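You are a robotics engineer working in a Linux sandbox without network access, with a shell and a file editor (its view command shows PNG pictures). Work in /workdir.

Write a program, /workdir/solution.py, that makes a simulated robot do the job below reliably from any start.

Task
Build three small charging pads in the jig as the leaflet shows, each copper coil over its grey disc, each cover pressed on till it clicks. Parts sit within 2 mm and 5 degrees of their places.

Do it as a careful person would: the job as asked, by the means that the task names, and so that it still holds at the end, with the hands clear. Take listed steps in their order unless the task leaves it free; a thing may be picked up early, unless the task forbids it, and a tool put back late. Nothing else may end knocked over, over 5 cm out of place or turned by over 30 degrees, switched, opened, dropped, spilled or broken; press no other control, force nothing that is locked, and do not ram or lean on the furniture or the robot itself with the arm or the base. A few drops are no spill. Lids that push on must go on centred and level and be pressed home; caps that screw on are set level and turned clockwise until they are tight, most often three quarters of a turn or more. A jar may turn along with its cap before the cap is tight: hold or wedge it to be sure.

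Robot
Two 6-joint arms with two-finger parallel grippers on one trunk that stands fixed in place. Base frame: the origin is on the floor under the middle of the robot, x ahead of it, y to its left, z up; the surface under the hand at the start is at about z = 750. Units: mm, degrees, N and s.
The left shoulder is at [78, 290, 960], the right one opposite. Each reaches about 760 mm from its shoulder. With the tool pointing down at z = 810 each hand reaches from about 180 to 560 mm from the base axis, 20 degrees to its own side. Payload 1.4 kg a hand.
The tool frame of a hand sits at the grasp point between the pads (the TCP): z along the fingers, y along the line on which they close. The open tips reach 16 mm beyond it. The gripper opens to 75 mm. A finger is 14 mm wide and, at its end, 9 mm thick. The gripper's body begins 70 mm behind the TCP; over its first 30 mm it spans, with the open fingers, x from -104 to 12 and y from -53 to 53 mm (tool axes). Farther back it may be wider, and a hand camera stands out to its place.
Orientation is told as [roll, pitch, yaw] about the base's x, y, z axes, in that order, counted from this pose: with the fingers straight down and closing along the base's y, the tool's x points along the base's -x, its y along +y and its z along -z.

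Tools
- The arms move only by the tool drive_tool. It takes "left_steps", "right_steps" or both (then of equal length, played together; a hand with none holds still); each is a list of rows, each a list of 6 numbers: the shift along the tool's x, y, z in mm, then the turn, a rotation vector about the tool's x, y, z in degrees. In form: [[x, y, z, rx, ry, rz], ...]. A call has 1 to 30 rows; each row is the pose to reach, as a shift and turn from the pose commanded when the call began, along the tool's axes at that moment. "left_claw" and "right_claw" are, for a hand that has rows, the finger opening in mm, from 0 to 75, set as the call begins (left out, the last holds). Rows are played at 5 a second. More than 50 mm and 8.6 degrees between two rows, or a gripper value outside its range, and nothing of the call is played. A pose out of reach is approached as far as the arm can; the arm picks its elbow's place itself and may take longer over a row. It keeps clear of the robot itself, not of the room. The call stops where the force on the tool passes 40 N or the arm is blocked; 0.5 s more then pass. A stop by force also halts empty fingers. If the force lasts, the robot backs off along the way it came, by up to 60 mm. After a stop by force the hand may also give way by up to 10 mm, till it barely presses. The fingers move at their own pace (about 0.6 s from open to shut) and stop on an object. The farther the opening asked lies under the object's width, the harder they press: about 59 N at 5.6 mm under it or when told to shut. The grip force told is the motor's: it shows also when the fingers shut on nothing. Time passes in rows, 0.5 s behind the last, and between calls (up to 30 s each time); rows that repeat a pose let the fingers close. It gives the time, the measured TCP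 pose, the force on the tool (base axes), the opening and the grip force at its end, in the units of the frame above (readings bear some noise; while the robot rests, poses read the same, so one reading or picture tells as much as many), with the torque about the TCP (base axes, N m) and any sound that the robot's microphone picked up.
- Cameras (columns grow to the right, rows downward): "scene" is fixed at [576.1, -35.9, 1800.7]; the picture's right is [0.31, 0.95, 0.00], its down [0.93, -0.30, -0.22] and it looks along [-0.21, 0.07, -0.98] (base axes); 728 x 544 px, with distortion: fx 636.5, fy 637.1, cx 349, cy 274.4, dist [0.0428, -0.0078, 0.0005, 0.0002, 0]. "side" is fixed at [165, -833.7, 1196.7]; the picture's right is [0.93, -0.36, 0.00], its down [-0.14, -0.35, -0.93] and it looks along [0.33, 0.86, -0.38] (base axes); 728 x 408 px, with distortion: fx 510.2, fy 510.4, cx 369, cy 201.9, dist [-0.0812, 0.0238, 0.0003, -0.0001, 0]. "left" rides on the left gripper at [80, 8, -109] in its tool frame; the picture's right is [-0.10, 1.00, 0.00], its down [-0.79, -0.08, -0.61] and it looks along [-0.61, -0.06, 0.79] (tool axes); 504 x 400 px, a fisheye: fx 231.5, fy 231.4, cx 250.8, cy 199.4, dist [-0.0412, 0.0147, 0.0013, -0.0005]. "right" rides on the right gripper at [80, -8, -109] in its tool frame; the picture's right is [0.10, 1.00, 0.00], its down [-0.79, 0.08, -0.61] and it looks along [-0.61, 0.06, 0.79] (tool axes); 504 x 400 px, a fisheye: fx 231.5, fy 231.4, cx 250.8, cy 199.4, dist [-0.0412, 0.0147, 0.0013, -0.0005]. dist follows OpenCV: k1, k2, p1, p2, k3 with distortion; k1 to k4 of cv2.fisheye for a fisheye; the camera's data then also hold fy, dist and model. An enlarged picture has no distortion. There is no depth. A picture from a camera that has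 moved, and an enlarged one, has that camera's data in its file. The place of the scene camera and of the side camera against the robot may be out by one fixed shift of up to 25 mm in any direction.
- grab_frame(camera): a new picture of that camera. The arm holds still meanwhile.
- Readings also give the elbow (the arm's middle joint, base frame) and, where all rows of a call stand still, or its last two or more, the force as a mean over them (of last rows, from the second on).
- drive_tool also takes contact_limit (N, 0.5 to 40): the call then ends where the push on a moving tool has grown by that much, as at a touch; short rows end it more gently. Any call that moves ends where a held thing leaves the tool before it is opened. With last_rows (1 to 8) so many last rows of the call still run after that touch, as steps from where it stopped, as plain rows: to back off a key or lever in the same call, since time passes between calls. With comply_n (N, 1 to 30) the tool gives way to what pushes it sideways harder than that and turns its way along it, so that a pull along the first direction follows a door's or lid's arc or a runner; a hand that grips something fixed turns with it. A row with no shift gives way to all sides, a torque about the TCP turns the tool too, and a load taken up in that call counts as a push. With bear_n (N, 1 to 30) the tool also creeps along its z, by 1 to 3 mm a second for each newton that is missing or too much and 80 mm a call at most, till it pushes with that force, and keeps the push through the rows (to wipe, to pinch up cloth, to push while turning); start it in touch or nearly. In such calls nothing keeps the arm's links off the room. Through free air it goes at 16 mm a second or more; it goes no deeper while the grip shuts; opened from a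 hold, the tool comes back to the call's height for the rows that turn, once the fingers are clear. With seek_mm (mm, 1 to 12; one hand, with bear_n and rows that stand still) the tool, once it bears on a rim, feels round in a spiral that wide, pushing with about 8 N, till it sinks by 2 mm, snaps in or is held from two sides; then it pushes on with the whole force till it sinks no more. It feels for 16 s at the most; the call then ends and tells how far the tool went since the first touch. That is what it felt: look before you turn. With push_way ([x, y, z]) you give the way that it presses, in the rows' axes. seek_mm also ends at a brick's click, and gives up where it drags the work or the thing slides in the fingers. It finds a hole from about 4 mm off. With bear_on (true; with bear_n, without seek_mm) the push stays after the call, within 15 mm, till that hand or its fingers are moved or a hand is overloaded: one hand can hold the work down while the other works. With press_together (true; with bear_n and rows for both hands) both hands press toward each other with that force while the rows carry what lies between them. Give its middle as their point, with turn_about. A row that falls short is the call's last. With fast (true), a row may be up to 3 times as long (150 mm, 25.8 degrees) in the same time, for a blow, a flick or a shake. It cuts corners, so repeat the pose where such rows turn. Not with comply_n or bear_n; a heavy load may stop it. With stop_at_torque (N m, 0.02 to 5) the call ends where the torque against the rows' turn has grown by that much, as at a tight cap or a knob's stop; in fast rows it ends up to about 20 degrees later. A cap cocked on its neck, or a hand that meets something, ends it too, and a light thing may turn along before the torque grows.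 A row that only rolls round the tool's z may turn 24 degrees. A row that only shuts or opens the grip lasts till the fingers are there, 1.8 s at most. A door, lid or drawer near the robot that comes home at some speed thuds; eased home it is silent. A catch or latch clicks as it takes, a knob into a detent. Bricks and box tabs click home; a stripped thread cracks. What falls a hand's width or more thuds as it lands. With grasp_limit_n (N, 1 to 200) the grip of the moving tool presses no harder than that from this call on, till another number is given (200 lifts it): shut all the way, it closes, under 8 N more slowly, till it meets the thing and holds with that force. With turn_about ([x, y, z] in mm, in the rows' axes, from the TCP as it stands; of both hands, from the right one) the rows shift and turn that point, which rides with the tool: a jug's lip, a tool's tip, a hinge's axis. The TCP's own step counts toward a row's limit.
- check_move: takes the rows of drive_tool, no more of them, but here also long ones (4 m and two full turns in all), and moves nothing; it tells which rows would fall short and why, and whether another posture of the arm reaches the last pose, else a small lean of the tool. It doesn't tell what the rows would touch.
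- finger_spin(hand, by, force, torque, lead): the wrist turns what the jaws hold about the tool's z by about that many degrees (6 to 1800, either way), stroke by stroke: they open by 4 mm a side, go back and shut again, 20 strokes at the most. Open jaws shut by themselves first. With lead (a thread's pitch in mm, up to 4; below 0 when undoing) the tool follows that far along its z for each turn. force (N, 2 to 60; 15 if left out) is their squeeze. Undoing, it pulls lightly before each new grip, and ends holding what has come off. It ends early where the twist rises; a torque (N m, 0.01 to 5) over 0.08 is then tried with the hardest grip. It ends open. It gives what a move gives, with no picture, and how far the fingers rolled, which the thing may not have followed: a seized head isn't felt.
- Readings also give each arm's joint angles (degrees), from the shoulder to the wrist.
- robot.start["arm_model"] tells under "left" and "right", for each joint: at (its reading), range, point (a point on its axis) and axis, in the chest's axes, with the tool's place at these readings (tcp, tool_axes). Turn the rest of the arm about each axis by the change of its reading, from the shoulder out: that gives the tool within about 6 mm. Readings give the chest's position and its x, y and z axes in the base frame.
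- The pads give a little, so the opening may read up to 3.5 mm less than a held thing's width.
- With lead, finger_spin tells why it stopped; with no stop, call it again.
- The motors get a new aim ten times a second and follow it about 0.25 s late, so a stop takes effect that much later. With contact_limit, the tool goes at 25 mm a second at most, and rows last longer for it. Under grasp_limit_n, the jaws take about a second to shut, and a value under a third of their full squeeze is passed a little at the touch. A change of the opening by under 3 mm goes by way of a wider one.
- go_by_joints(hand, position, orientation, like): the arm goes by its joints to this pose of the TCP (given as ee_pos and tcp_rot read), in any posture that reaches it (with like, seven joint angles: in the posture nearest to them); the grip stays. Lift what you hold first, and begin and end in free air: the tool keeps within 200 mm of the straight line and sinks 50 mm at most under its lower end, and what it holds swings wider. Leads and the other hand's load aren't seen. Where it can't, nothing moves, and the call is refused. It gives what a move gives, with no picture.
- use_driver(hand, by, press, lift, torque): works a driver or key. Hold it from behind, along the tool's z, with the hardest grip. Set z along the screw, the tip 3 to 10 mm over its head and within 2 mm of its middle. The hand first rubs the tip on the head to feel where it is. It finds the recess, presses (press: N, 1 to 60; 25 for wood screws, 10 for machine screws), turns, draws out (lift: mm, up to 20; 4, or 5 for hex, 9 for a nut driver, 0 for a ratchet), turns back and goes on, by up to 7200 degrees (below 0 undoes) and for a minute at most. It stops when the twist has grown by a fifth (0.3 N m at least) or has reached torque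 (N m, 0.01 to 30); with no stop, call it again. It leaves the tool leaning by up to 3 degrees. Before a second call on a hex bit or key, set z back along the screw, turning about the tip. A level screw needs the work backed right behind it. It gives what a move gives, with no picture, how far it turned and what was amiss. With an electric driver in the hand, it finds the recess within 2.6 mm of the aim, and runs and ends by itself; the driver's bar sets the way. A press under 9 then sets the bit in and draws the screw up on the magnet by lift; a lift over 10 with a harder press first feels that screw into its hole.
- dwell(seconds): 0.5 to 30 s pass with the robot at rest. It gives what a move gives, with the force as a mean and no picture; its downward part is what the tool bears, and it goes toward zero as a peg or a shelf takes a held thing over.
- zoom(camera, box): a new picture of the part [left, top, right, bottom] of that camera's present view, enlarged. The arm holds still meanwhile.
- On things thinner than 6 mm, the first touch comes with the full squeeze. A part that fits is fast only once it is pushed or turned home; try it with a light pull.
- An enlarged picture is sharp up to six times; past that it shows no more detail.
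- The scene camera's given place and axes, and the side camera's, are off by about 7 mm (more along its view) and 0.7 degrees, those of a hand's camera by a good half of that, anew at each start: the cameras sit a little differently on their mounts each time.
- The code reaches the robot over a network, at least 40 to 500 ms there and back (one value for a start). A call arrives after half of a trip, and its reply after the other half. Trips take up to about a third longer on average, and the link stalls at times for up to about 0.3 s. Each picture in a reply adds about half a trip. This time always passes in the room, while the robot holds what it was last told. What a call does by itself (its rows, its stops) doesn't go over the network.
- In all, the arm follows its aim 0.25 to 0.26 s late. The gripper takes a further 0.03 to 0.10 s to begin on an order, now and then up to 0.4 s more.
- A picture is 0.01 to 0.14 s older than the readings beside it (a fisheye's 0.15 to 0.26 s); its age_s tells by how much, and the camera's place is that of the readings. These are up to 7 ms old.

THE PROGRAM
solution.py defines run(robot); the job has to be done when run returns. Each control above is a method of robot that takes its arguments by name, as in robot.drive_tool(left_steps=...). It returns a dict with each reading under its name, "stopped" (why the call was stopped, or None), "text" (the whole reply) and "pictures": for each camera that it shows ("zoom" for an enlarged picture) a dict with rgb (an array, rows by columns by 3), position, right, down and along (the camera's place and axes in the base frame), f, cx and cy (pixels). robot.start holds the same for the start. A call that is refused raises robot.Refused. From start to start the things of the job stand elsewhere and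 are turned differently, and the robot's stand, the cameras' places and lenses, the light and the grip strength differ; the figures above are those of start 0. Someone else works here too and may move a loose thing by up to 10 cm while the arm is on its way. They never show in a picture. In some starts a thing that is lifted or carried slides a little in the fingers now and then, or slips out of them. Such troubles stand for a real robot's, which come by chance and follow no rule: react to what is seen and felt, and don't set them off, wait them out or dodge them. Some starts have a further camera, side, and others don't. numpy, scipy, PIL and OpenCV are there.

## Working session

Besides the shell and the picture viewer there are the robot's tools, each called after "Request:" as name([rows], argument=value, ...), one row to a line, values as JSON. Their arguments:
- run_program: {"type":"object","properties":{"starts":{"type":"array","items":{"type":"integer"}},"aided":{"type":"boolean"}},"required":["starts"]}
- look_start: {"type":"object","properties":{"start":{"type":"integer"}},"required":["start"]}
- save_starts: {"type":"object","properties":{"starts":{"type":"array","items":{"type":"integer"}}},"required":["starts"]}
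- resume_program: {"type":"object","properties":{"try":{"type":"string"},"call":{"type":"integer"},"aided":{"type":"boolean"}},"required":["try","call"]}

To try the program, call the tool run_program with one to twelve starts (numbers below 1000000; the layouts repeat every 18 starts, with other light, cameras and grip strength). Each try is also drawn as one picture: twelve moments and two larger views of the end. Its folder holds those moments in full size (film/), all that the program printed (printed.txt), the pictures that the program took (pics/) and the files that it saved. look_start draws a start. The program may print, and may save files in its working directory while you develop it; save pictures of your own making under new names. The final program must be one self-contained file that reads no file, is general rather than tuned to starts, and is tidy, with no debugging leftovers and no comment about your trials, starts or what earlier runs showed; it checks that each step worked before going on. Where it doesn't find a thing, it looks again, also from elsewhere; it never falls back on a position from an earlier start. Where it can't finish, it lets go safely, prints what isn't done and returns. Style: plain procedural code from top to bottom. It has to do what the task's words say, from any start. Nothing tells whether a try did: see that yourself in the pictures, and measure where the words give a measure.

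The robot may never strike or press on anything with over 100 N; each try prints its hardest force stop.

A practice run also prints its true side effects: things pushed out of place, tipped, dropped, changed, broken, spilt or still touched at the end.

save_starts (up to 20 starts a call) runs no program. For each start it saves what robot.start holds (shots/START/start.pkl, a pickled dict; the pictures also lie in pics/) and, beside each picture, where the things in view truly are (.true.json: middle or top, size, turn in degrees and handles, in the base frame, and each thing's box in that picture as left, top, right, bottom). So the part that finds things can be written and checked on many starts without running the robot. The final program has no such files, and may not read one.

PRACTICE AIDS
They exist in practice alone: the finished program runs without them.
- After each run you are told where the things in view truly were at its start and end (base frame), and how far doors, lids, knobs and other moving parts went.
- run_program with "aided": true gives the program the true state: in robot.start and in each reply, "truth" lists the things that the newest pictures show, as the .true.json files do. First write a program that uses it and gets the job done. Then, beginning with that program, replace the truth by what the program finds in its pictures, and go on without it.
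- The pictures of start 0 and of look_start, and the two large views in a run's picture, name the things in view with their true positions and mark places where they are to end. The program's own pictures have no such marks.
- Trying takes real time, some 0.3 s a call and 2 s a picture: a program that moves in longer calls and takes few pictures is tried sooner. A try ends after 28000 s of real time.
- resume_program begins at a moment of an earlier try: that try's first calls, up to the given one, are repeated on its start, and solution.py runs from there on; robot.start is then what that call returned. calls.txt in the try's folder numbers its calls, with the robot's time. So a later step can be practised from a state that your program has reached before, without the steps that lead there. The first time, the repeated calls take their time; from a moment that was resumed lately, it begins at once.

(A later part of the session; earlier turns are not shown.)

```bash
cd /workdir; cat dev/p2_vis.py
```

```text
# ---------------------------------------------------------------- matching models to pictures
# A body is a dict with a model, its pose T and sigma, how far T may be off (0 where it is fixed).

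def cam_pose(pic):
    R = np.array([pic['right'], pic['down'], pic['along']], float).T
    return pose(pic['position'], turn(turn_vector(R)))


def pixels(pic, Q):
    """Pixels of points given in the camera's frame."""
    z = np.maximum(Q[..., 2], 1.0)
    return np.stack([pic['cx'] + pic['f'] * Q[..., 0] / z, pic['cy'] + pic['f'] * Q[..., 1] / z], -1)


def sample(img, U):
    U = np.asarray(U, np.float32)
    return cv2.remap(img, U[..., 0].copy(), U[..., 1].copy(), cv2.INTER_LINEAR, borderMode=cv2.BORDER_REPLICATE)


def slopes(pic):
    if 'slopes' not in pic:
        img = cv2.GaussianBlur(np.sqrt(pic['rgb'].astype(np.float32) + 10) * 20, (0, 0), 0.8)
        pic['slopes'] = cv2.Scharr(img, -1, 1, 0) / 32, cv2.Scharr(img, -1, 0, 1) / 32
    return pic['slopes']


def hidden(body, eye, P):
    """Which points P lie behind the body's solids as seen from eye."""
    m, back = body['model'], inv(body['T'])
    P, eye = apply(back, P), apply(back, eye)
    V = eye - P
    V /= np.linalg.norm(V, axis=1, keepdims=True)
    to_ball = m['balls'][:, None, :3] - P
    along, radius = (to_ball * V).sum(2), m['balls'][:, 3:]
    passes = (along > -radius) & ((to_ball ** 2).sum(2) - along ** 2 < radius ** 2)
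    out = np.zeros(len(P), bool)
    for k in np.flatnonzero(passes.any(1)):
        near, planes = passes[k], m['planes'][k]
        rate = V[near] @ planes[:, :3].T
        t = (planes[:, 3] - 0.02 - P[near] @ planes[:, :3].T) / np.where(np.abs(rate) < 1e-9, 1e-9, rate)
        out[near] |= np.where(rate <= -1e-9, t, 0.1).max(1).clip(0.1) < np.where(rate > -1e-9, t, 1e9).min(1)
    return out


def outline(pic, C, body, others):
    """The body's edge points that show from camera pose C: places, pixels, outward normals, weights, tones."""
    m = body['model']
    B = inv(C) @ body['T']
    V = inv(B)[:3, 3] - m['P']
    V /= np.linalg.norm(V, axis=1, keepdims=True)
    f1, f2 = (V * m['N1']).sum(1), (V * m['N2']).sum(1)
    crease = (m['N1'] * m['N2']).sum(1) < 0.8
    Q = apply(B, m['P'])
    U = pixels(pic, Q)
    keep = ((f1 * f2 < 0) | (crease & (f1 > 0.08) & (f2 > 0.08))) & (Q[:, 2] > 20) & (m['W'] > 0)
    keep &= (U > 3).all(1) & (U < np.array(pic['rgb'].shape[1::-1]) - 4).all(1) & (Q[:, 2] < pic['f'] * 1.1)
    i = np.flatnonzero(keep)
    P = apply(body['T'], m['P'])
    for other in others:
        if len(i):
            i = i[~hidden(other, C[:3, 3], P[i])]
    T = pixels(pic, Q[i] + 0.1 * m['D'][i] @ B[:3, :3].T) - U[i]
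    size = np.linalg.norm(T, axis=1) + 1e-9
    N = np.c_[-T[:, 1], T[:, 0]] / size[:, None]
    rim = (f1 * f2 < 0)[i, None]
    N1, N2 = m['N1'][i], m['N2'][i]
    drop = np.round(N1[:, 2:] - N2[:, 2:])
    out = np.where(rim, N1 + N2, (N2 - N1) * np.where(drop < 0, -1, 1))
    N[((pixels(pic, Q[i] + 0.1 * out @ B[:3, :3].T) - U[i]) * N).sum(1) < 0] *= -1
    return P[i], U[i], N, m['W'][i] * np.minimum(1, size * 10 / 3), np.where(rim, m['tone'][i], np.abs(drop))


def edge_peaks(pic, U, N, tone, reach, keep=4):
    """Offsets along the normals N of the strongest picture edges near U, and their strengths (0 to 1)."""
    s = np.arange(-reach, reach + 1, dtype=np.float32)
    T = np.c_[N[:, 1], -N[:, 0]]
    X = U[:, None] + s[None, :, None] * N[:, None]
    gx, gy = (sum(sample(g, X + k * T[:, None]) for k in (-1.5, 0, 1.5)) / 3 for g in slopes(pic))
    across = gx * N[:, None, :1] + gy * N[:, None, 1:]
    g = np.sqrt((across ** 2).mean(2))
    wrong = (across * tone[:, None]).sum(2)[:, 1:-1] > 0
    skew = np.sqrt(((gx * T[:, None, :1] + gy * T[:, None, 1:]) ** 2).mean(2))
    a, b, c = g[:, :-2], g[:, 1:-1], g[:, 2:]
    clear = np.maximum(b - 1.5 * skew[:, 1:-1] - 0.5, 0)
    power = np.where((b > a) & (b >= c) & ~wrong, clear / (clear + 4), 0)
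    at = s[1:-1] + 0.5 * (a - c) / np.minimum(a - 2 * b + c, -1e-6) * (power > 0)
    best = np.argsort(-power * np.exp(-0.3 * (s[1:-1] / reach) ** 2), 1)[:, :keep]
    return np.take_along_axis(at, best, 1), np.take_along_axis(power, best, 1)


def fit(pic, C, cam_sigma, bodies, widths):
    """Moves the camera pose C and copies of the bodies till their edges lie on the picture's edges.

    A body marked held rides with the camera, and one may bring its own pic. Returns the camera pose and the
    copies, each with seen (how much edge is in view), match (0 to 1) and left (the sigma that remains).
    """
    start, bodies, C0 = bodies, [dict(b, seen=0.0, match=0.0, left=b['sigma']) for b in bodies], C
    sigma = np.concatenate([cam_sigma] + [b['sigma'] for b in bodies]).astype(float)
    free = np.flatnonzero(sigma > 0)
    x, left = np.zeros(len(sigma)), np.zeros(len(sigma))
    for width in widths:
        rows = []
        for k, b in enumerate(bodies):
            view = b.get('pic', pic)
            P, U, N, weight, tone = outline(view, C, b, bodies)
            if len(P):
                Q = apply(inv(C), P)
                G = np.c_[N, -(N * Q[:, :2]).sum(1) / Q[:, 2]] * (view['f'] / Q[:, 2:]) @ C[:3, :3].T
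                J = np.zeros((len(P), len(sigma)))
                J[:, 6 + 6 * k:12 + 6 * k] = np.c_[G, np.radians(np.cross(P - b['T'][:3, 3], G))]
                if not b.get('held'):
                    J[:, :6] = -np.c_[G, np.radians(np.cross(P - C[:3, 3], G))]
                at, power = edge_peaks(view, U, N, tone, int(2.5 * width + 2))
                rows.append((J[:, free], at, power, weight, np.full(len(P), k)))
        if not rows:
            break
        J, at, power, weight, owner = (np.concatenate(r) for r in zip(*rows))
        d = np.zeros(len(free))
        for w in np.geomspace(width, max(0.8, width / 2), 6):
            pull = power * np.exp(-0.5 * ((at - (J @ d)[:, None]) / w) ** 2)
            trust = weight * pull.sum(1) / (pull.sum(1) + 0.3) / (3 * w * w)
            aim = (pull * at).sum(1) / (pull.sum(1) + 1e-9)
            H = (J.T * trust) @ J + np.diag(sigma[free] ** -2.0)
            d = np.linalg.solve(H, J.T @ (trust * aim) - x[free] / sigma[free] ** 2)
        x[free] += d
        left[free] = np.sqrt(np.diag(np.linalg.inv(H)))
        C = nudged(C0, x[:6])
        hit = (power * np.exp(-0.5 * ((at - (J @ d)[:, None]) / 1.2) ** 2)).max(1)
        for k, b in enumerate(bodies):
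            own = slice(6 + 6 * k, 12 + 6 * k)
            b['T'] = (C @ inv(C0) if b.get('held') else np.eye(4)) @ nudged(start[k]['T'], x[own])
            b['left'] = left[own].copy()
            b['seen'] = weight[owner == k].sum()
            b['match'] = (weight * hit)[owner == k].sum() / (b['seen'] + 1e-9)
    return C, bodies


def overall_match(bodies):
    bodies = [b for b in bodies if not b.get('held')]
    return sum(b['match'] * b['seen'] for b in bodies) / (sum(b['seen'] for b in bodies) + 10)


def edge_maps(pic, cell):
    """Edge strength on a grid of cell pixels: 16 directions in which the picture darkens, then 8 of either sign."""
    if ('maps', cell) not in pic:
        gx, gy = (g @ np.float32([0.7, 0.15, 0.15]) for g in slopes(pic))
        size = np.hypot(gx, gy) + 1e-6
        g = np.maximum(size - 1, 0)
        g /= g + 5
        maps = []
        for a in np.arange(16) * np.pi / 8:
            along = np.maximum(-(gx * np.float32(np.cos(a)) + gy * np.float32(np.sin(a))) / size, 0)
            maps.append(cv2.dilate(g * along ** 12, np.ones((cell + 1, cell + 1), np.uint8)))
        maps += [np.maximum(maps[k], maps[k + 8]) for k in range(8)]
        maps = np.array([cv2.GaussianBlur(m, (0, 0), 0.5 * cell)[::cell, ::cell] for m in maps])
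        pic['maps', cell] = maps - maps.mean((1, 2), keepdims=True)
    return pic['maps', cell]


def probes(pic, C, bodies, others, count):
    """An even choice of the edge points that show, and the edge map that belongs to each."""
    P, _, N, W, tone = (np.concatenate(r) for r in zip(*(outline(pic, C, b, others) for b in bodies)))
    if len(P) == 0:
        return P, np.zeros(0, int)
    pick = np.unique(np.searchsorted(np.cumsum(W), np.linspace(0, W.sum() * 0.999, count)))
    bins = np.round(np.arctan2(N[:, 1], N[:, 0]) * 8 / np.pi).astype(int)
    return P[pick], np.where(tone[:, 0] == 0, 16 + bins % 8, (bins + 8 * (tone[:, 0] < 0)) % 16)[pick]


def best_shifts(pic, cell, U, bins, reach):
    """Shifts in pixels, up to reach, at which the points U fall on edges, as (score, shift)."""
    maps = edge_maps(pic, cell)
    ru, rv = np.ceil(np.array(reach) / cell).astype(int)
    score = np.zeros((2 * rv + 1, 2 * ru + 1), np.float32)
    for k, (u, v) in zip(bins, np.round(U / cell).astype(int) - (ru, rv)):
        patch = maps[k, max(v, 0):max(v + 2 * rv + 1, 0), max(u, 0):max(u + 2 * ru + 1, 0)]
        score[max(-v, 0):, max(-u, 0):][:patch.shape[0], :patch.shape[1]] += patch
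    top = (score == cv2.dilate(score, np.ones((3, 3), np.uint8))) & (score > max(0.7 * score.max(), 0))
    return [(score[v, u] / len(U), np.array([u - ru, v - rv]) * cell) for v, u in zip(*np.nonzero(top))]


def distinct(found, apart, count):
    """The best few of (score, place, value) whose places differ."""
    kept = []
    for item in sorted(found, key=lambda f: -f[0]):
        if len(kept) < count and all(np.abs(item[1] - other[1]).sum() > apart for other in kept):
            kept.append(item)
    return [value for _, _, value in kept]


def likely_cameras(pic, C, bodies, degrees, count=3):
    """Camera poses within about so many degrees of C from which the bodies' edges fall on the picture's."""
    P, bins = probes(pic, C, [b for b in bodies if not b.get('held')], bodies, 350)
    if len(P) < 10:
        return []
    mid = P[np.argsort(np.linalg.norm(P - C[:3, 3], axis=1))[:len(P) * 2 // 3]].mean(0)
    ray = mid - C[:3, 3]
    reach = np.radians(degrees) * pic['f'] * 1.2
    steps = np.linspace(-1, 1, 3 if degrees < 9 else 5) * degrees
    found = []
    for roll, closer in itertools.product(0.5 * steps, 0.008 * steps):
        K = nudged(C, np.r_[closer * ray, roll * ray / np.linalg.norm(ray)])
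        for score, shift in best_shifts(pic, 4, pixels(pic, apply(inv(K), P)), bins, (reach, reach)):
            found.append((score, shift, (K, shift)))
    out = []
    for K, shift in distinct(found, 5, count):
        q = apply(inv(K), mid)
        way = K[:3, :2] @ shift * q[2] / pic['f']
        swing = np.cross(mid + way - K[:3, 3], mid - K[:3, 3]) / (q @ q)
        out.append(nudged(K, np.r_[-0.5 * way, 0.5 * np.degrees(swing)]))
    return out


# ---------------------------------------------------------------- the view from above

AREA_X, AREA_Y, SCALE = (190, 750), (-540, 540), 1.5


def overhead(robot):
    """One straight-down picture of the work area, put together from enlarged views of the scene camera."""
    scene = robot.start['pictures']['scene']
    eye, size = np.array(scene['position'], float), np.array(scene['rgb'].shape[1::-1])
    top = dict(position=eye, right=(0, 1, 0), down=(1, 0, 0), along=(0, 0, -1), f=SCALE * (eye[2] - RESTING),
               cx=SCALE * (eye[1] - AREA_Y[0]), cy=SCALE * (eye[0] - AREA_X[0]))
    x, y = np.meshgrid(np.arange(*AREA_X, 1 / SCALE), np.arange(*AREA_Y, 1 / SCALE), indexing='ij')
    P = np.stack([x, y, np.full_like(x, RESTING)], -1)
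    total, weight = np.zeros(P.shape, np.float32), np.full(x.shape + (1,), 1e-6, np.float32)
    for strip in np.array_split(P[::20, ::20], 2, 0):
        for patch in np.array_split(strip, 3, 1):
            U = pixels(scene, apply(inv(cam_pose(scene)), patch.reshape(-1, 3)))
            half = np.minimum((np.ptp(U, axis=0) + 24) / size, 1).max() * size / 2
            mid = np.clip((U.min(0) + U.max(0)) / 2, half, size - half)
            pic = robot.zoom(camera='scene', box=np.r_[mid - half, mid + half].tolist())['pictures']['zoom']
            U = pixels(pic, apply(inv(cam_pose(pic)), P))
            inside = np.minimum(U, np.array(pic['rgb'].shape[1::-1]) - 1 - U).min(2, keepdims=True).clip(0) ** 3
            total += sample(pic['rgb'], U) * inside
            weight += inside
    return dict(top, rgb=(total / weight).astype(np.uint8))


def likely_poses(top, C, stock, yaws, count, z=RESTING):
    """Where on the table a group of (kind, pose in the group) may lie, best first."""
    x, found = np.mean(AREA_X), []
    for y, yaw in itertools.product((-300, 0, 300), yaws):
        bodies = [dict(model=MODELS[kind], T=flat(x, y, z, yaw) @ T) for kind, T in stock]
        P, bins = probes(top, C, bodies, bodies, 60 + 60 * min(len(stock), 4))
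        reach = np.array([170, np.ptp(AREA_X) / 2]) * SCALE
        for score, shift in best_shifts(top, 3, pixels(top, apply(inv(C), P)), bins, reach):
            way = C[:3, :2] @ shift * (C[2, 3] - z) / top['f']
            found.append((score, way + (x, y, 0), flat(*(way + (x, y, z)), yaw)))
    return distinct(found, 12, count)


def find_fixture(top, C, kind, stock, cam_sigma):
    """The best fit of a fixture and its parts: camera pose, then the fixture and the parts as bodies."""
    group = [(kind, np.eye(4))] + stock
    yaws = np.arange(-20, 21, 2) if kind == 'rack' else np.arange(-9, 10, 1.5)
    fits = []
    for T in likely_poses(top, C, group, yaws, 3):
        bodies = [dict(kind=k, model=MODELS[k], T=T @ slot, sigma=np.zeros(6)) for k, slot in group]
        K, bodies = fit(top, C, (10, 10, cam_sigma, 0, 0, 2), bodies, (6, 4, 3, 2, 1))
        level = raised(C, K[2, 3] - C[2, 3])
        fits.append((level, [dict(b, T=level @ inv(K) @ b['T']) for b in bodies]))
    return max(fits, key=lambda f: overall_match(f[1]), default=(C, []))


def survey(robot):
    """The fixtures and parts as bodies, and the scene camera's pose; None where a fixture is not found."""
    top = overhead(robot)
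    C, bodies = cam_pose(top), []
    pickle.dump({k: v for k, v in top.items()}, open('top.pkl', 'wb'))  #D
    for kind, stock in STOCK:
        C, group = find_fixture(top, C, kind, stock, 2 if bodies else 20)
        print('survey', kind, '%.2f' % overall_match(group), group[0]['T'][:3, 3], '%.1f' % yaw_of(group[0]['T']), C[:3, 3], np.array([b['match'] for b in group]))  #D
        if overall_match(group) < 0.25:
            return None
        group[0]['slots'] = stock
        group[0]['sigma'] = np.zeros(6) if kind == 'jig' else np.array([2, 2, 0, 0, 0, 0.4])
        for part in group[1:]:
            part.update(sigma=np.array([2, 2, 0, 0, 0, 1.0]), tray=group[0])
        bodies += group
    return bodies, C
```

```bash
cd /workdir; cat dev/p3_arm.py
```

```text
# ---------------------------------------------------------------- kinematics

LEAST_ELBOW = 27.0
DEAD_BAND = np.array([0.27, 1.2, 0.7, 0.65, 0.65, 0.55])


def make_arm(start, name):
    spec = start['arm_model'][name]
    chest = pose(start['chest position'], np.array(start['chest axes']).T)
    joints = [k for k, (low, high) in enumerate(spec['range']) if high > low]
    axes = np.array(spec['axis'])[joints] @ chest[:3, :3].T
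    limits = np.array(spec['range'])[joints].T + [[5], [-5]]
    limits[0, 2] = LEAST_ELBOW
    told_mount = inv(read_pose(start, name)) @ cam_pose(start['pictures'][name])
    return dict(name=name, side=1 if name == 'left' else -1, joints=joints, zero=np.array(spec['at'])[joints],
                points=apply(chest, np.array(spec['point'])[joints]), axes=axes / np.linalg.norm(axes, axis=1)[:, None],
                tool=chest @ pose(spec['tcp'], turn(turn_vector(np.array(spec['tool_axes']).T))), limits=limits,
                lag=np.c_[np.zeros(6), DEAD_BAND], lag_spread=np.tile(np.diag([0.02, 0.015]), (6, 1, 1)),
                told_mount=told_mount, mount=told_mount, sights=[], holds=None, parked=False, ready=False)


def read_pose(reply, name):
    return pose(reply[name + '_ee_pos'], tool_axes(reply[name + '_tcp_rot']))


def forward(arm, q):
    """The tool's pose as the motors tell it at joint angles q, and its Jacobian."""
    T, points, axes = np.eye(4), np.empty((6, 3)), np.empty((6, 3))
    for k, (point, axis, angle) in enumerate(zip(arm['points'], arm['axes'], q - arm['zero'])):
        points[k], axes[k] = T[:3, :3] @ point + T[:3, 3], T[:3, :3] @ axis
        R = turn(axis * angle)
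        T = T @ pose(point - R @ point, R)
    T = T @ arm['tool']
    return T, np.r_[np.radians(np.cross(axes, T[:3, 3] - points)).T, axes.T]


def solve(arm, T, q, limited=True):
    """Joint angles near q that come closest to the tool pose T, keeping its orientation first."""
    low, high = arm['limits'] if limited else (-360, 360)
    weight = np.array([1, 1, 3, 15, 15, 15.0])
    q = np.clip(q, low, high)
    for _ in range(40):
        A, J = forward(arm, q)
        e, J = gap(A, T) * weight, J * weight[:, None]
        for _ in range(3):
            d = np.linalg.solve(J.T @ J + 1e-3 * np.eye(6), J.T @ e)
            stuck = ((q <= low) & (d < 0)) | ((q >= high) & (d > 0))
            if not stuck.any():
                break
            J[:, stuck] = 0
        before, q = q, np.clip(q + d * min(1, 20 / (np.abs(d).max() + 1e-9)), low, high)
        if np.abs(q - before).max() < 2e-3:
            break
    return q


# ---------------------------------------------------------------- where the hand truly is
# Each look tells how far the hand lies from its reading. A Gaussian process over joint and base offsets
# carries these sights over to other postures.

def error_basis(arm, q):
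    T, J = forward(arm, q)
    B = np.eye(6)
    B[:3, 3:] = np.radians(np.cross(np.eye(3), T[:3, 3] - (400, 0, RESTING))).T
    return np.c_[J, B]


def error_spread(apart, age):
    """Covariance of the twelve offsets between two looks, so many degrees and so many looks apart."""
    steady = np.array([4, 4, 4, 4, 4, 4, 20, 20, 8, 0.3, 0.3, 1.0])
    by_posture = np.array([0.3, 0.4, 0.4, 0.4, 0.4, 0.4, 1.5, 1.5, 1.5, 0.1, 0.1, 0.1])
    passing = np.array([0.2, 0.1, 0.1, 0.15, 0.25, 0.2, 0.6, 0.6, 0.6, 0.1, 0.1, 0.1])
    return (steady ** 2 + by_posture ** 2 * np.exp(-0.5 * (apart[..., None] / 30) ** 2)
            + passing ** 2 * np.exp(-age[..., None] / 3))


def learn_error(arm, T):
    """Takes in that the tool truly is at T now."""
    sights = arm['sights']
    sights.append((arm['q'], error_basis(arm, arm['q']), gap(forward(arm, arm['q'])[0], T)))
    if len(sights) > 60:
        Q = np.array([s[0] for s in sights])
        apart = np.linalg.norm(Q[:, None] - Q, axis=2) + np.tril(np.full((len(Q), len(Q)), 1e3))
        del sights[apart[:-8].min(1).argmin()]
    Q, F, E = (np.array(column) for column in zip(*sights))
    n = np.arange(len(Q))
    spread = error_spread(np.linalg.norm(Q[:, None] - Q, axis=2), np.abs(n[:, None] - n))
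    K = np.einsum('iak,ijk,jbk->iajb', F, spread, F, optimize=True).reshape(E.size, E.size)
    K += np.diag(np.tile([0.01, 0.01, 0.01, 0.003, 0.003, 0.003], len(Q)))
    arm['pulls'] = Q, np.einsum('iak,ia->ik', F, np.linalg.solve(K, E.ravel()).reshape(E.shape))


def arm_error(arm, q):
    if not arm['sights']:
        return np.zeros(6)
    Q, pulls = arm['pulls']
    spread = error_spread(np.linalg.norm(Q - q, axis=1), np.arange(len(Q))[::-1])
    return error_basis(arm, q) @ (spread * pulls).sum(0)


def hand_pose(arm, q=None):
    q = arm['q'] if q is None else q
    return nudged(forward(arm, q)[0], arm_error(arm, q))


def joints_for(arm, T, q):
    """Joint readings near q at which the tool truly is at T."""
    for _ in range(6):
        before, q = q, solve(arm, nudged(T, -arm_error(arm, q)), q)
        if np.abs(q - before).max() < 0.05:
            break
    return q


def posture(arm, T):
    """Joint readings with the elbow up for the true tool pose T, and how far they fall short of it."""
    way = T[:2, 3] - arm['points'][0, :2]
    q = joints_for(arm, T, np.array([-np.degrees(np.arctan2(way[1], way[0])), 40, 80, 55, 90, 0]))
    e = gap(hand_pose(arm, q), T)
    return q, np.linalg.norm(e[:3]) + 5 * np.linalg.norm(e[3:])


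# ---------------------------------------------------------------- moving

def take_readings(cell, reply):
    for arm in cell['arms']:
        name = arm['name']
        arm['q'] = solve(arm, read_pose(reply, name), np.array(reply[name + '_joint angles'])[arm['joints']], False)
        arm['width'], arm['force'] = reply[name + '_gripper_width'], np.array(reply[name + '_contact_force'])
    cell['time'] = reply['time']  #D
    return reply


def jump(cell, arm, q):
    """Goes by the joints, which also makes the commanded pose known."""
    T = forward(arm, q)[0]
    like = np.zeros(7)
    like[arm['joints']] = q
    take_readings(cell, cell['robot'].go_by_joints(hand=arm['name'], position=T[:3, 3].tolist(),
                                                   orientation=tool_angles(T).tolist(), like=like.tolist()))
    arm['aim'] = T


def play(cell, arm, aims, claw=None, **options):
    """Commands the tool through the poses aims, in as many rows and calls as that takes."""
    path = [arm['aim']]
    for T in aims:
        start, d = path[-1], gap(path[-1], T)
        n = int(max(np.linalg.norm(d[:3]) / 48, np.linalg.norm(d[3:]) / 8.2)) + 1
        path += [nudged(start, d * k / n) for k in range(1, n + 1)]
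    if claw is not None:
        options[arm['name'] + '_claw'] = float(np.clip(claw, 0, 75))
    for first in range(1, len(path), 30):
        rows = [gap(np.eye(4), inv(arm['aim']) @ T).tolist() for T in path[first:first + 30]]
        reply = take_readings(cell, cell['robot'].drive_tool(**{arm['name'] + '_steps': rows}, **options))
        arm['aim'] = path[first + len(rows) - 1]
        if reply['stopped']:
            print('STOPPED', reply['stopped'])  #D
            arm['aim'] = forward(arm, arm['q'])[0]
            break
    return reply


def learn_lag(arm, aim, sense, travelled):
    """Updates each joint's sag and dead band from where it came to rest."""
    for k in range(6):
        spread, h = arm['lag_spread'][k], np.array([1, sense[k]])
        spread += np.diag([3e-4, 1e-4]) * (2 + travelled)
        surprise = aim[k] - arm['q'][k] - h @ arm['lag'][k]
        if sense[k]:
            gain = spread @ h / (h @ spread @ h + 0.04)
            arm['lag'][k] += gain * np.clip(surprise, -0.7, 0.7)
            spread -= np.outer(gain, h @ spread)
    arm['lag'][:, 1] = np.clip(arm['lag'][:, 1], 0.4 * DEAD_BAND, 2.5 * DEAD_BAND)


def follow(cell, arm, path, claw=None, free=True):
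    """Leads the joints along a path of readings, aiming ahead of each by its dead band, and lets them settle."""
    start = before = arm['q']
    sense, aims = np.zeros(6), []
    for q in path:
        moves = np.abs(q - before) > 0.06
        sense, before = np.where(moves, np.sign(q - before), sense), np.where(moves, q, before)
        aims.append(q + arm['lag'][:, 0] + arm['lag'][:, 1] * sense)
    poses = [forward(arm, q)[0] for q in aims]
    reply = play(cell, arm, poses + poses[-1:] * 3, claw)
    arm['parked'] = False
    if free and not reply['stopped']:
        learn_lag(arm, aims[-1], sense, np.abs(path[-1] - start).max())
    print('   move %.1fs' % cell['time'], 'dq', path[-1] - start, 'miss', gap(forward(arm, path[-1])[0], forward(arm, arm['q'])[0]), 'lag', *arm['lag'].T) if cell.get('loud') else 0  #D
    return not reply['stopped']


def straight(arm, q, T, step):
    """Joint readings that take the tool from where it is at q to the true pose T in a line."""
    here = hand_pose(arm, q)
    d, path = gap(here, T), [q]
    n = int(max(np.linalg.norm(d[:3]) / step, np.linalg.norm(d[3:]) * 4 / step)) + 1
    for k in range(1, n + 1):
        path.append(joints_for(arm, nudged(here, d * k / n), path[-1]))
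    return path[1:]


def move(cell, arm, T, claw=None, step=6.0, free=True):
    return follow(cell, arm, straight(arm, arm['q'], T, step), claw, free)


def travel(cell, arm, T, claw=None):
    """Rises clear of the things on the table and swings over to the true pose T."""
    here, goal = hand_pose(arm), posture(arm, T)[0]
    low = max(here[2, 3], min(T[2, 3], RESTING + 60))
    path = [arm['q']] + straight(arm, arm['q'], raised(here, low - here[2, 3]), 12)
    start = path[-1]
    d = gap(hand_pose(arm, start), T)
    n = int(max(np.linalg.norm(d[:3]) / 35, np.linalg.norm(d[3:]) / 7)) + 2
    for t in np.sin(np.arange(1, n + 1) / n * np.pi / 2):
        q = start + (goal - start) * t
        A = hand_pose(arm, q)
        path.append(joints_for(arm, raised(A, low + (T[2, 3] - low) * t - A[2, 3]), q))
    return follow(cell, arm, path[1:], claw)


def set_claw(cell, arm, width, **options):
    return play(cell, arm, [arm['aim']] * 2, width, **options)


def rest_pose(arm):
    return pose((260, 450 * arm['side'], 960), POINTING_DOWN)


def park(cell, arm):
    if not arm['parked']:
        travel(cell, arm, raised(hand_pose(arm), max(0, RESTING + 90 - hand_pose(arm)[2, 3])))
        travel(cell, arm, rest_pose(arm))
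        arm['parked'] = True


# ---------------------------------------------------------------- looking with a hand

WIDE_VIEW, FINGER_VIEW = [110, 10, 390, 290], [172, 110, 332, 270]


def snap(cell, arm, box):
    pic = dict(cell['robot'].zoom(camera=arm['name'], box=box)['pictures']['zoom'])
    arm['q'] = solve(arm, cam_pose(pic) @ inv(arm['told_mount']), arm['q'], False)
    return pic


def fingers(arm, models, T):
    return [dict(model=models[s], T=T @ pose((0, s * (arm['width'] / 2 + 0.17), 0)), sigma=np.zeros(6)) for s in (1, -1)]


def calibrate_mount(cell, arm):
    """Finds where the hand's camera sits from the outlines of the fingers at two openings."""
    bodies = []
    for width in (35, 75):
        set_claw(cell, arm, width)
        pic = snap(cell, arm, FINGER_VIEW)
        bodies += [dict(b, pic=pic) for b in fingers(arm, FINGER_OUTLINES, np.eye(4))]
    fits = [fit(None, nudged(arm['told_mount'], np.r_[shift, 0, 0, 0]), (5, 5, 5, 0.3, 0.3, 0.3), bodies, widths)
            for shift in np.r_[np.zeros((1, 3)), 4 * np.eye(3), -4 * np.eye(3)]
            for widths in [(16, 10, 6, 4, 2, 1)]]
    mount, bodies = max(fits, key=lambda f: overall_match(f[1]))
    print('mount', arm['name'], gap(arm['told_mount'], mount), np.array([overall_match(f[1]) for f in fits]))  #D
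    [DBG(cell, 'mount', b['pic'], mount, [c for c in bodies if c['pic'] is b['pic']]) for b in bodies[::2]]  #D
    if overall_match(bodies) > 0.35:
        arm['mount'] = mount
    return overall_match(bodies) > 0.35


def look(cell, arm, degrees=0, loose=None):
    """Matches the map to the hand's picture and updates the hand's true pose, the map and the grip.

    degrees is how far the view may be from the expected one; loose is a body and how far it may have moved.
    """
    pic = snap(cell, arm, WIDE_VIEW)
    t0 = time.process_time()  #D
    hand, held = hand_pose(arm), arm['holds']
    things = [b for b in cell['bodies'] if not b.get('lost') and b is not held
              and np.linalg.norm(b['T'][:2, 3] - hand[:2, 3]) < (400 if 'slots' in b else 230)]
    world = [dict(b, sigma=np.array(loose[1]) if loose and b is loose[0] else b['sigma']) for b in things]

    def scene_from(C):
        T = C @ inv(arm['mount'])
        riding = fingers(arm, FINGER_BULKS, T)
        if held:
            slack = np.array(loose[1] if loose and held is loose[0] else (0.6, 0.6, 0.6, 1.5, 1.5, 1.5))
            riding.append(dict(model=held['model'], T=T @ arm['grip'], sigma=slack))
        return world + [dict(b, held=True) for b in riding]

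    expected, fits = hand @ arm['mount'], []
    for reach in (degrees, 2 * degrees + 3):
        cameras = likely_cameras(pic, expected, scene_from(expected), reach) if reach else []
        spread = np.repeat([3 + 1.5 * reach, 0.8 + 0.3 * reach], 3)
        for C in cameras + [expected] * (not fits):
            fits.append(fit(pic, C, spread, scene_from(C), (8, 5, 3, 1.5, 1) if reach else (6, 3, 1.5, 1)))
        C, bodies = max(fits, key=lambda f: overall_match(f[1]))
        if overall_match(bodies) > 0.45:
            break
    good = overall_match(bodies) > 0.33
    print('  look %d %s %.2f' % (cell.get('n', 0), arm['name'][0], overall_match(bodies)), np.array([overall_match(f[1]) for f in fits]) if len(fits) > 1 else '', 'off', gap(hand, C @ inv(arm['mount'])), ' '.join('%s:%.2f/%d' % (b.get('kind', 'held')[:2], b['match'], b['seen']) for b in bodies if b['seen'] > 15), 'cpu %.1f' % (time.process_time() - t0))  #D
    DBG(cell, '%.2f' % overall_match(bodies), pic, C, bodies)  #D
    if not good:
        return False
    learn_error(arm, C @ inv(arm['mount']))
    for thing, b in zip(things, bodies):
        thing['seen'], thing['match'] = b['seen'], b['match']
        if b['match'] > 0.3:
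            least = (0.3, 0.3, 0.3, 0.3, 0.3, 0.05 if 'slots' in thing else 0.3)
            thing['T'], thing['sigma'] = b['T'], np.where(thing['sigma'] > 0, np.maximum(b['left'], least), 0)
    if held:
        held['seen'], held['match'] = bodies[-1]['seen'], bodies[-1]['match']
        if held['match'] > 0.25:
            arm['grip'] = arm['mount'] @ inv(C) @ bodies[-1]['T']
    return True


def DBG(cell, text, pic, C, bodies):  #D
    n = cell['n'] = cell.get('n', 0) + 1  #D
    keep = [{k: (b[k] if k != 'model' else next((name for name, m in MODELS.items() if m is b[k]), None)) for k in ('model', 'T', 'sigma', 'held', 'match', 'seen') if k in b} for b in bodies]  #D
    marks = [(outline(pic, C, b, bodies)[1].astype(np.float32), bool(b.get('held'))) for b in bodies]  #D
    pickle.dump(dict(pic={k: v for k, v in pic.items() if isinstance(k, str) and k not in ('slopes', 'rgb')}, jpg=cv2.imencode('.png', pic['rgb'])[1], C=C, bodies=keep, marks=marks, text=text), open('look%03d.pkl' % (n - 1), 'wb'))  #D


def wake(cell, arm):
    """Parks the other arm and, the first time, finds out where this one's hand and camera truly are."""
    for other in cell['arms']:
        if other is not arm:
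            park(cell, other)
    jig = cell['jig']['T']
    for x, y, z in ((70, 80, 130), (30, 100, 150), (100, 40, 140)):
        if not arm['ready']:
            travel(cell, arm, pose(apply(jig, (x, y * arm['side'], z)), POINTING_DOWN))
            arm['ready'] = calibrate_mount(cell, arm) and look(cell, arm, 14)
    return arm['ready']
```

```bash
cd /workdir; cat dev/p4_job.py; cat dev/show.py; cat dev/ed.py; cat dev/t_plan.py
```

```text
# ---------------------------------------------------------------- choosing a grip
# A hold tells where on the part the pads meet it (x, z), how wide it is there, how high the fingertips end,
# which ways the hand may be turned on it and the least pitch that it takes.

HOLDS = {
    'shell': [dict(x=0, z=1.2, width=56, tips=-3.5, spins=(0,), pitch=0, cost=0),
              dict(x=POST_X, z=7, width=8.8, tips=FLOOR + 0.7, spins=(-90, 90), pitch=0, cost=30)],
    'disc': [dict(x=0, z=1, width=45, tips=-1.6, spins=(0,), pitch=10, cost=0)],
    'coil': [dict(x=0, z=0.9, width=39.6, tips=-1.3, spins=(0,), pitch=10, cost=0)],
    'board': [dict(x=0, z=0.8, width=44, tips=-1.6, spins=(0,), pitch=0, cost=0)],
    'cover': [dict(x=0, z=5.5, width=56, tips=2, spins=(0,), pitch=0, cost=0)],
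}
ROUND = ('disc', 'coil')
# How far above its seat a part first meets what guides it, and how far it may then be off to the side.
ENTRY = {'shell': (4.7, 0.8), 'disc': (6.0, 1.2), 'coil': (4.1, 1.1), 'board': (5.4, 1.0), 'cover': (2.4, 0.9)}


def grip_pose(hold, spin, pitch, roll=0):
    """The tool's pose in the part's frame, leaning forward by pitch and sideways by roll."""
    R = turn((0, 0, spin)) @ turn((0, -pitch, 0)) @ turn((roll, 0, 0)) @ POINTING_DOWN
    pad = np.array([1 + 3 * min(pitch / 20, 1), 0, 0])
    lowest = ((FINGERTIP - pad) @ R[2]).min()
    pad[2] = (hold['z'] + lowest - hold['tips']) / R[2, 2]
    return pose(np.array([hold['x'], 0, hold['z']]) - R @ pad, R)


def like_turns(kind, T, headings):
    """Turns of a part that make no difference to it; round ones are turned to the given headings."""
    if kind in ROUND:
        return [flat(0, 0, 0, heading - yaw_of(T)) for heading in headings]
    return [np.eye(4)] + [flat(0, 0, 0, 180)] * (kind == 'cover')


def reaches(arm, T):
    if np.linalg.norm(apply(T, (-45, 0, -240))[:2] - arm['points'][0, :2]) > 570:
        return False
    q, short = posture(arm, raised(T, 12))
    return short < 0.5 and q[2] > LEAST_ELBOW + 6


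def seat_turn(arm, kind, seat, G):
    """The turn of the seat at which the arm can set a part down that it holds by G, or None."""
    way = seat[:2, 3] - arm['points'][0, :2]
    outward = np.degrees(np.arctan2(way[1], way[0]))
    for S in like_turns(kind, seat, (0, np.clip(outward, -30, 30))):
        if reaches(arm, seat @ S @ G):
            return S
    return None


def plan(cell, part, seat):
    """The least slanted grip with which one arm both takes the part and reaches the seat, or None."""
    options = [(hold['cost'] + pitch + np.linalg.norm(part['T'][:2, 3] - arm['points'][0, :2]) / 100, arm, hold, spin, pitch)
               for arm in cell['arms'] for hold in HOLDS[part['kind']] for spin in hold['spins']
               for pitch in range(hold['pitch'], 36, 5)]
    for cost, arm, hold, spin, pitch in sorted(options, key=lambda o: o[0]):
        G = grip_pose(hold, spin, pitch)
        way = part['T'][:2, 3] - arm['points'][0, :2]
        for S in like_turns(part['kind'], part['T'], [np.clip(np.degrees(np.arctan2(way[1], way[0])), -35, 35)]):
            if reaches(arm, part['T'] @ S @ G) and seat_turn(arm, part['kind'], seat, G) is not None:
                return dict(cost=cost, arm=arm, hold=hold, turn=S, G=G, pitch=pitch)
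    return None


# ---------------------------------------------------------------- taking and setting down

def servo(cell, arm, goal, tolerance, tries=6):
    """Moves and looks till the hand is within tolerance of goal(); tolerance is in the tool's axes."""
    for attempt in range(tries + 1):
        hand = hand_pose(arm)
        error = np.abs(gap(hand, goal()).reshape(2, 3) @ flat(0, 0, 0, yaw_of(hand))[:3, :3]).ravel()
        print('  servo', error)  #D
        if (error < np.array(tolerance) * (1 + 0.1 * attempt)).all():
            return True
        if attempt == tries or not move(cell, arm, goal()) or not look(cell, arm):
            return False


def pick(cell, part, way):
    arm, hold = way['arm'], way['hold']
    part['T'] = part['T'] @ way['turn']

    def goal(height=0):
        return raised(part['T'] @ way['G'], height)

    travel(cell, arm, goal(55), hold['width'] + 14)
    if not look(cell, arm, 4, (part, (3, 3, 0, 0, 0, 3))) or part['match'] < 0.3:
        return False
    if not (move(cell, arm, goal(16), step=12) and look(cell, arm, 1.5)
            and servo(cell, arm, lambda: goal(16), (4, 3, 5, 3, 3, 4))
            and servo(cell, arm, goal, (1.5, 1.0, 0.6, 0.8, 2, 2))):
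        return False
    set_claw(cell, arm, 0, grasp_limit_n=14)
    print('  closed', arm['width'])  #D
    if abs(arm['width'] - hold['width'] + 1) > 3.5:
        set_claw(cell, arm, hold['width'] + 14)
        return False
    look(cell, arm, 0, (part, (1, 1.5, 0.3, 1, 1, 3)))
    arm['holds'], arm['grip'] = part, inv(hand_pose(arm)) @ part['T']
    move(cell, arm, raised(hand_pose(arm), 25), step=5)
    g0 = arm['grip']  #D
    look(cell, arm, 1.5)
    print('  grip vs plan', gap(inv(way['G']), g0), 'after lift', gap(g0, arm['grip']), 'width', arm['width'])  #D
    return True


def tip_depth(arm):
    """How far the fingertips reach below the part in the hand."""
    tips = [FINGERTIP + (0, s * arm['width'] / 2, 0) for s in (1, -1)]
    return -apply(inv(arm['grip']), np.vstack(tips))[:, 2].min()


def place(cell, arm, seat):
    part = arm['holds']
    entry, play_room = ENTRY[part['kind']]
    S = seat_turn(arm, part['kind'], seat(), inv(arm['grip']))

    def goal(height):
        return raised(seat() @ S @ inv(arm['grip']), height)

    def offset():
        return gap(seat() @ S, hand_pose(arm) @ arm['grip'])

    travel(cell, arm, goal(45))
    look(cell, arm, 4)
    move(cell, arm, goal(entry + 10), step=12)
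    look(cell, arm, 1.5)
    lowest = max(0, tip_depth(arm)) if part['kind'] in ('disc', 'coil', 'board') else 0
    for _ in range(4):
        servo(cell, arm, lambda: goal(entry + 3), (0.6, 0.6, 1.5, 1.2, 1.2, 0.8), 8)
        move(cell, arm, goal(lowest - 0.3), step=3, free=False)
        look(cell, arm)
        print('  down', offset(), 'lowest %.2f' % lowest, arm['force'])  #D
        if offset()[2] < max(entry - 2, lowest + 0.5) and np.hypot(*offset()[:2]) < play_room + 0.5:
            break
    part['T'], arm['holds'] = seat() @ S, None
    set_claw(cell, arm, arm['width'] + 8)
    move(cell, arm, raised(hand_pose(arm), 25), step=6)
    look(cell, arm, 1.5, (part, (1.5, 1.5, 1.5, 2, 2, 2)))
    print('  placed', gap(seat() @ S, part['T']), 'match %.2f' % part['match'])  #D
    T = part['T']
    part['T'], part['sigma'] = flat(T[0, 3], T[1, 3], seat()[2, 3], yaw_of(T)), np.array([0.4, 0.4, 0, 0, 0, 0.4])
    return True


def seat_of(cell, kind, k):
    if kind == 'shell':
        return cell['jig']['T'] @ flat(0, NESTS[k], 0)
    x, z = dict(disc=(POST_X, FLOOR), coil=(POST_X, FLOOR + 1.9), board=(PINS_X, FLOOR), cover=(0, 2.3))[kind]
    return cell['pads'][k]['shell']['T'] @ flat(x, 0, z)


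def run(robot):
    cell = dict(robot=robot, arms=[make_arm(robot.start, name) for name in ('left', 'right')], pads=[{}, {}, {}])
    cell['loud'] = True  #D
    take_readings(cell, robot.start)
    for arm in cell['arms']:
        jump(cell, arm, posture(arm, rest_pose(arm))[0])
        arm['parked'] = True
    cell['bodies'], cell['scene'] = survey(robot)
    cell['jig'] = next(b for b in cell['bodies'] if b['kind'] == 'jig')
    for arm in cell['arms'][::-1]:
        wake(cell, arm)
    for kind in ('shell', 'disc', 'coil', 'board', 'cover'):
        for _ in range(3):
            parts = [b for b in cell['bodies'] if b['kind'] == kind and not any(b is pad.get(kind) for pad in cell['pads'])]
            nests = [k for k in range(3) if kind not in cell['pads'][k]]
            ways = [[plan(cell, part, seat_of(cell, kind, k)) for k in nests] for part in parts]
            costs = np.array([[w['cost'] if w else 100 for w in row] for row in ways])
            order = min(itertools.permutations(range(len(nests))), key=lambda o: (costs[range(len(o)), o] ** 2).sum())
            i = int(np.argmin(costs[range(len(order)), order]))
            part, k, way = parts[i], nests[order[i]], ways[i][order[i]]
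            print('==', kind, part['T'][:3, 3], 'nest', k, way['arm']['name'], 'pitch', way['pitch'], costs.ravel())  #D
            wake(cell, way['arm'])
            if not pick(cell, part, way) or not place(cell, way['arm'], lambda: seat_of(cell, kind, k)):
                return
            cell['pads'][k][kind] = part
            if kind == 'board' or len(nests) == 1 or True:  #D
                pass  #D
        if kind == 'disc':  #D
            return  #D
import sys,pickle,glob,cv2,numpy as np
from PIL import Image
# show.py run cols scale n... ; suffix r = raw (no overlay), c = centre crop
run=glob.glob(f'/workdir/runs/{sys.argv[1]}*')[0]; cols=int(sys.argv[2]); s=float(sys.argv[3]); ims=[]
for a in sys.argv[4:]:
    L=pickle.load(open(f"{run}/look{int(a.rstrip('rc')):03d}.pkl",'rb')); z=s*(2 if 'c' in a else 1)
    im=cv2.resize(cv2.imdecode(L['jpg'],1),None,fx=z,fy=z,interpolation=cv2.INTER_CUBIC if z>1 else cv2.INTER_AREA)
    if 'r' not in a:
        for U,held in L['marks']:
            for u in (U+0.5)*z-0.5: cv2.circle(im,(int(round(u[0]*16)),int(round(u[1]*16))),10,(255,255,0) if held else (255,0,0),-1,cv2.LINE_AA,4)
    if 'c' in a: h=im.shape[0]; im=im[int(h*.30):int(h*.30)+h//2,h//4:h//4+h//2].copy()
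    cv2.putText(im,a+' '+L['text'],(4,16),0,0.5,(255,255,0),1,cv2.LINE_AA); ims.append(im)
w=max(i.shape[1] for i in ims);h=max(i.shape[0] for i in ims)
W=np.zeros((h*((len(ims)+cols-1)//cols),w*cols,3),np.uint8)
for k,i in enumerate(ims): W[h*(k//cols):h*(k//cols)+i.shape[0],w*(k%cols):w*(k%cols)+i.shape[1]]=i
Image.fromarray(W).save('/workdir/a.png')
def sub(f,a,b):
    f='/workdir/dev/'+f; s=open(f).read(); assert s.count(a)>=1,(f,a); open(f,'w').write(s.replace(a,b))
def between(f,a,b,new):
    f='/workdir/dev/'+f; s=open(f).read(); i=s.index(a); j=s.index(b,i+1) if b else len(s); open(f,'w').write(s[:i]+new+s[j:])
import sys,json,glob
sys.path.insert(0,'..')
from solution import *
def world(k):
    S=pickle.load(open(f'../shots/{k}/start.pkl','rb')); tr={}
    for f in glob.glob(f'../shots/{k}/pics/*.true.json'):
        J=json.load(open(f)); J=J if isinstance(J,list) else J.get('things',J)
        for t in J: tr[(t['name'],tuple(t['centre']))]=t
    bodies=[]
    for (n,c),t in sorted(tr.items()):
        kind={'bottom shell':'shell','circuit board':'board','copper coil':'coil','ferrite disc':'disc','top cover':'cover'}.get(n)
        if kind:
            T=flat(c[0],c[1],766,t['turn']+90 if 'turn' in t else [v for kk,v in t.items() if 'turn' in kk or 'yaw' in kk][0]+90)
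            if kind=='shell': T=T@flat(6,0,0)
            bodies.append(dict(kind=kind,T=T,model=MODELS[kind]))
    P=[b['T'] for b in bodies if b['kind']=='board']; jig=dict(kind='jig',T=flat(*np.mean([T[:3,3] for T in P],0)-[108,0,0],0))
    cell=dict(arms=[make_arm(S,n) for n in('left','right')],bodies=bodies,jig=jig,pads=[dict(shell=dict(T=jig['T']@flat(0,y,0))) for y in NESTS])
    return cell
if __name__=='__main__':
  for k in map(int,sys.argv[1:]):
    cell=world(k); t=time.time(); s=''
    for kind in ('shell','disc','coil','board','cover'):
        parts=[b for b in cell['bodies'] if b['kind']==kind]
        s+=' | '+kind+' '+' '.join(','.join((w['arm']['name'][0]+str(w['pitch'])+'p'*(w['hold']['cost']>0)) if w else '-' for w in [plan(cell,p,seat_of(cell,kind,n)) for n in range(3)]) for p in parts)
    print(k,s,'%.1f'%(time.time()-t))
```

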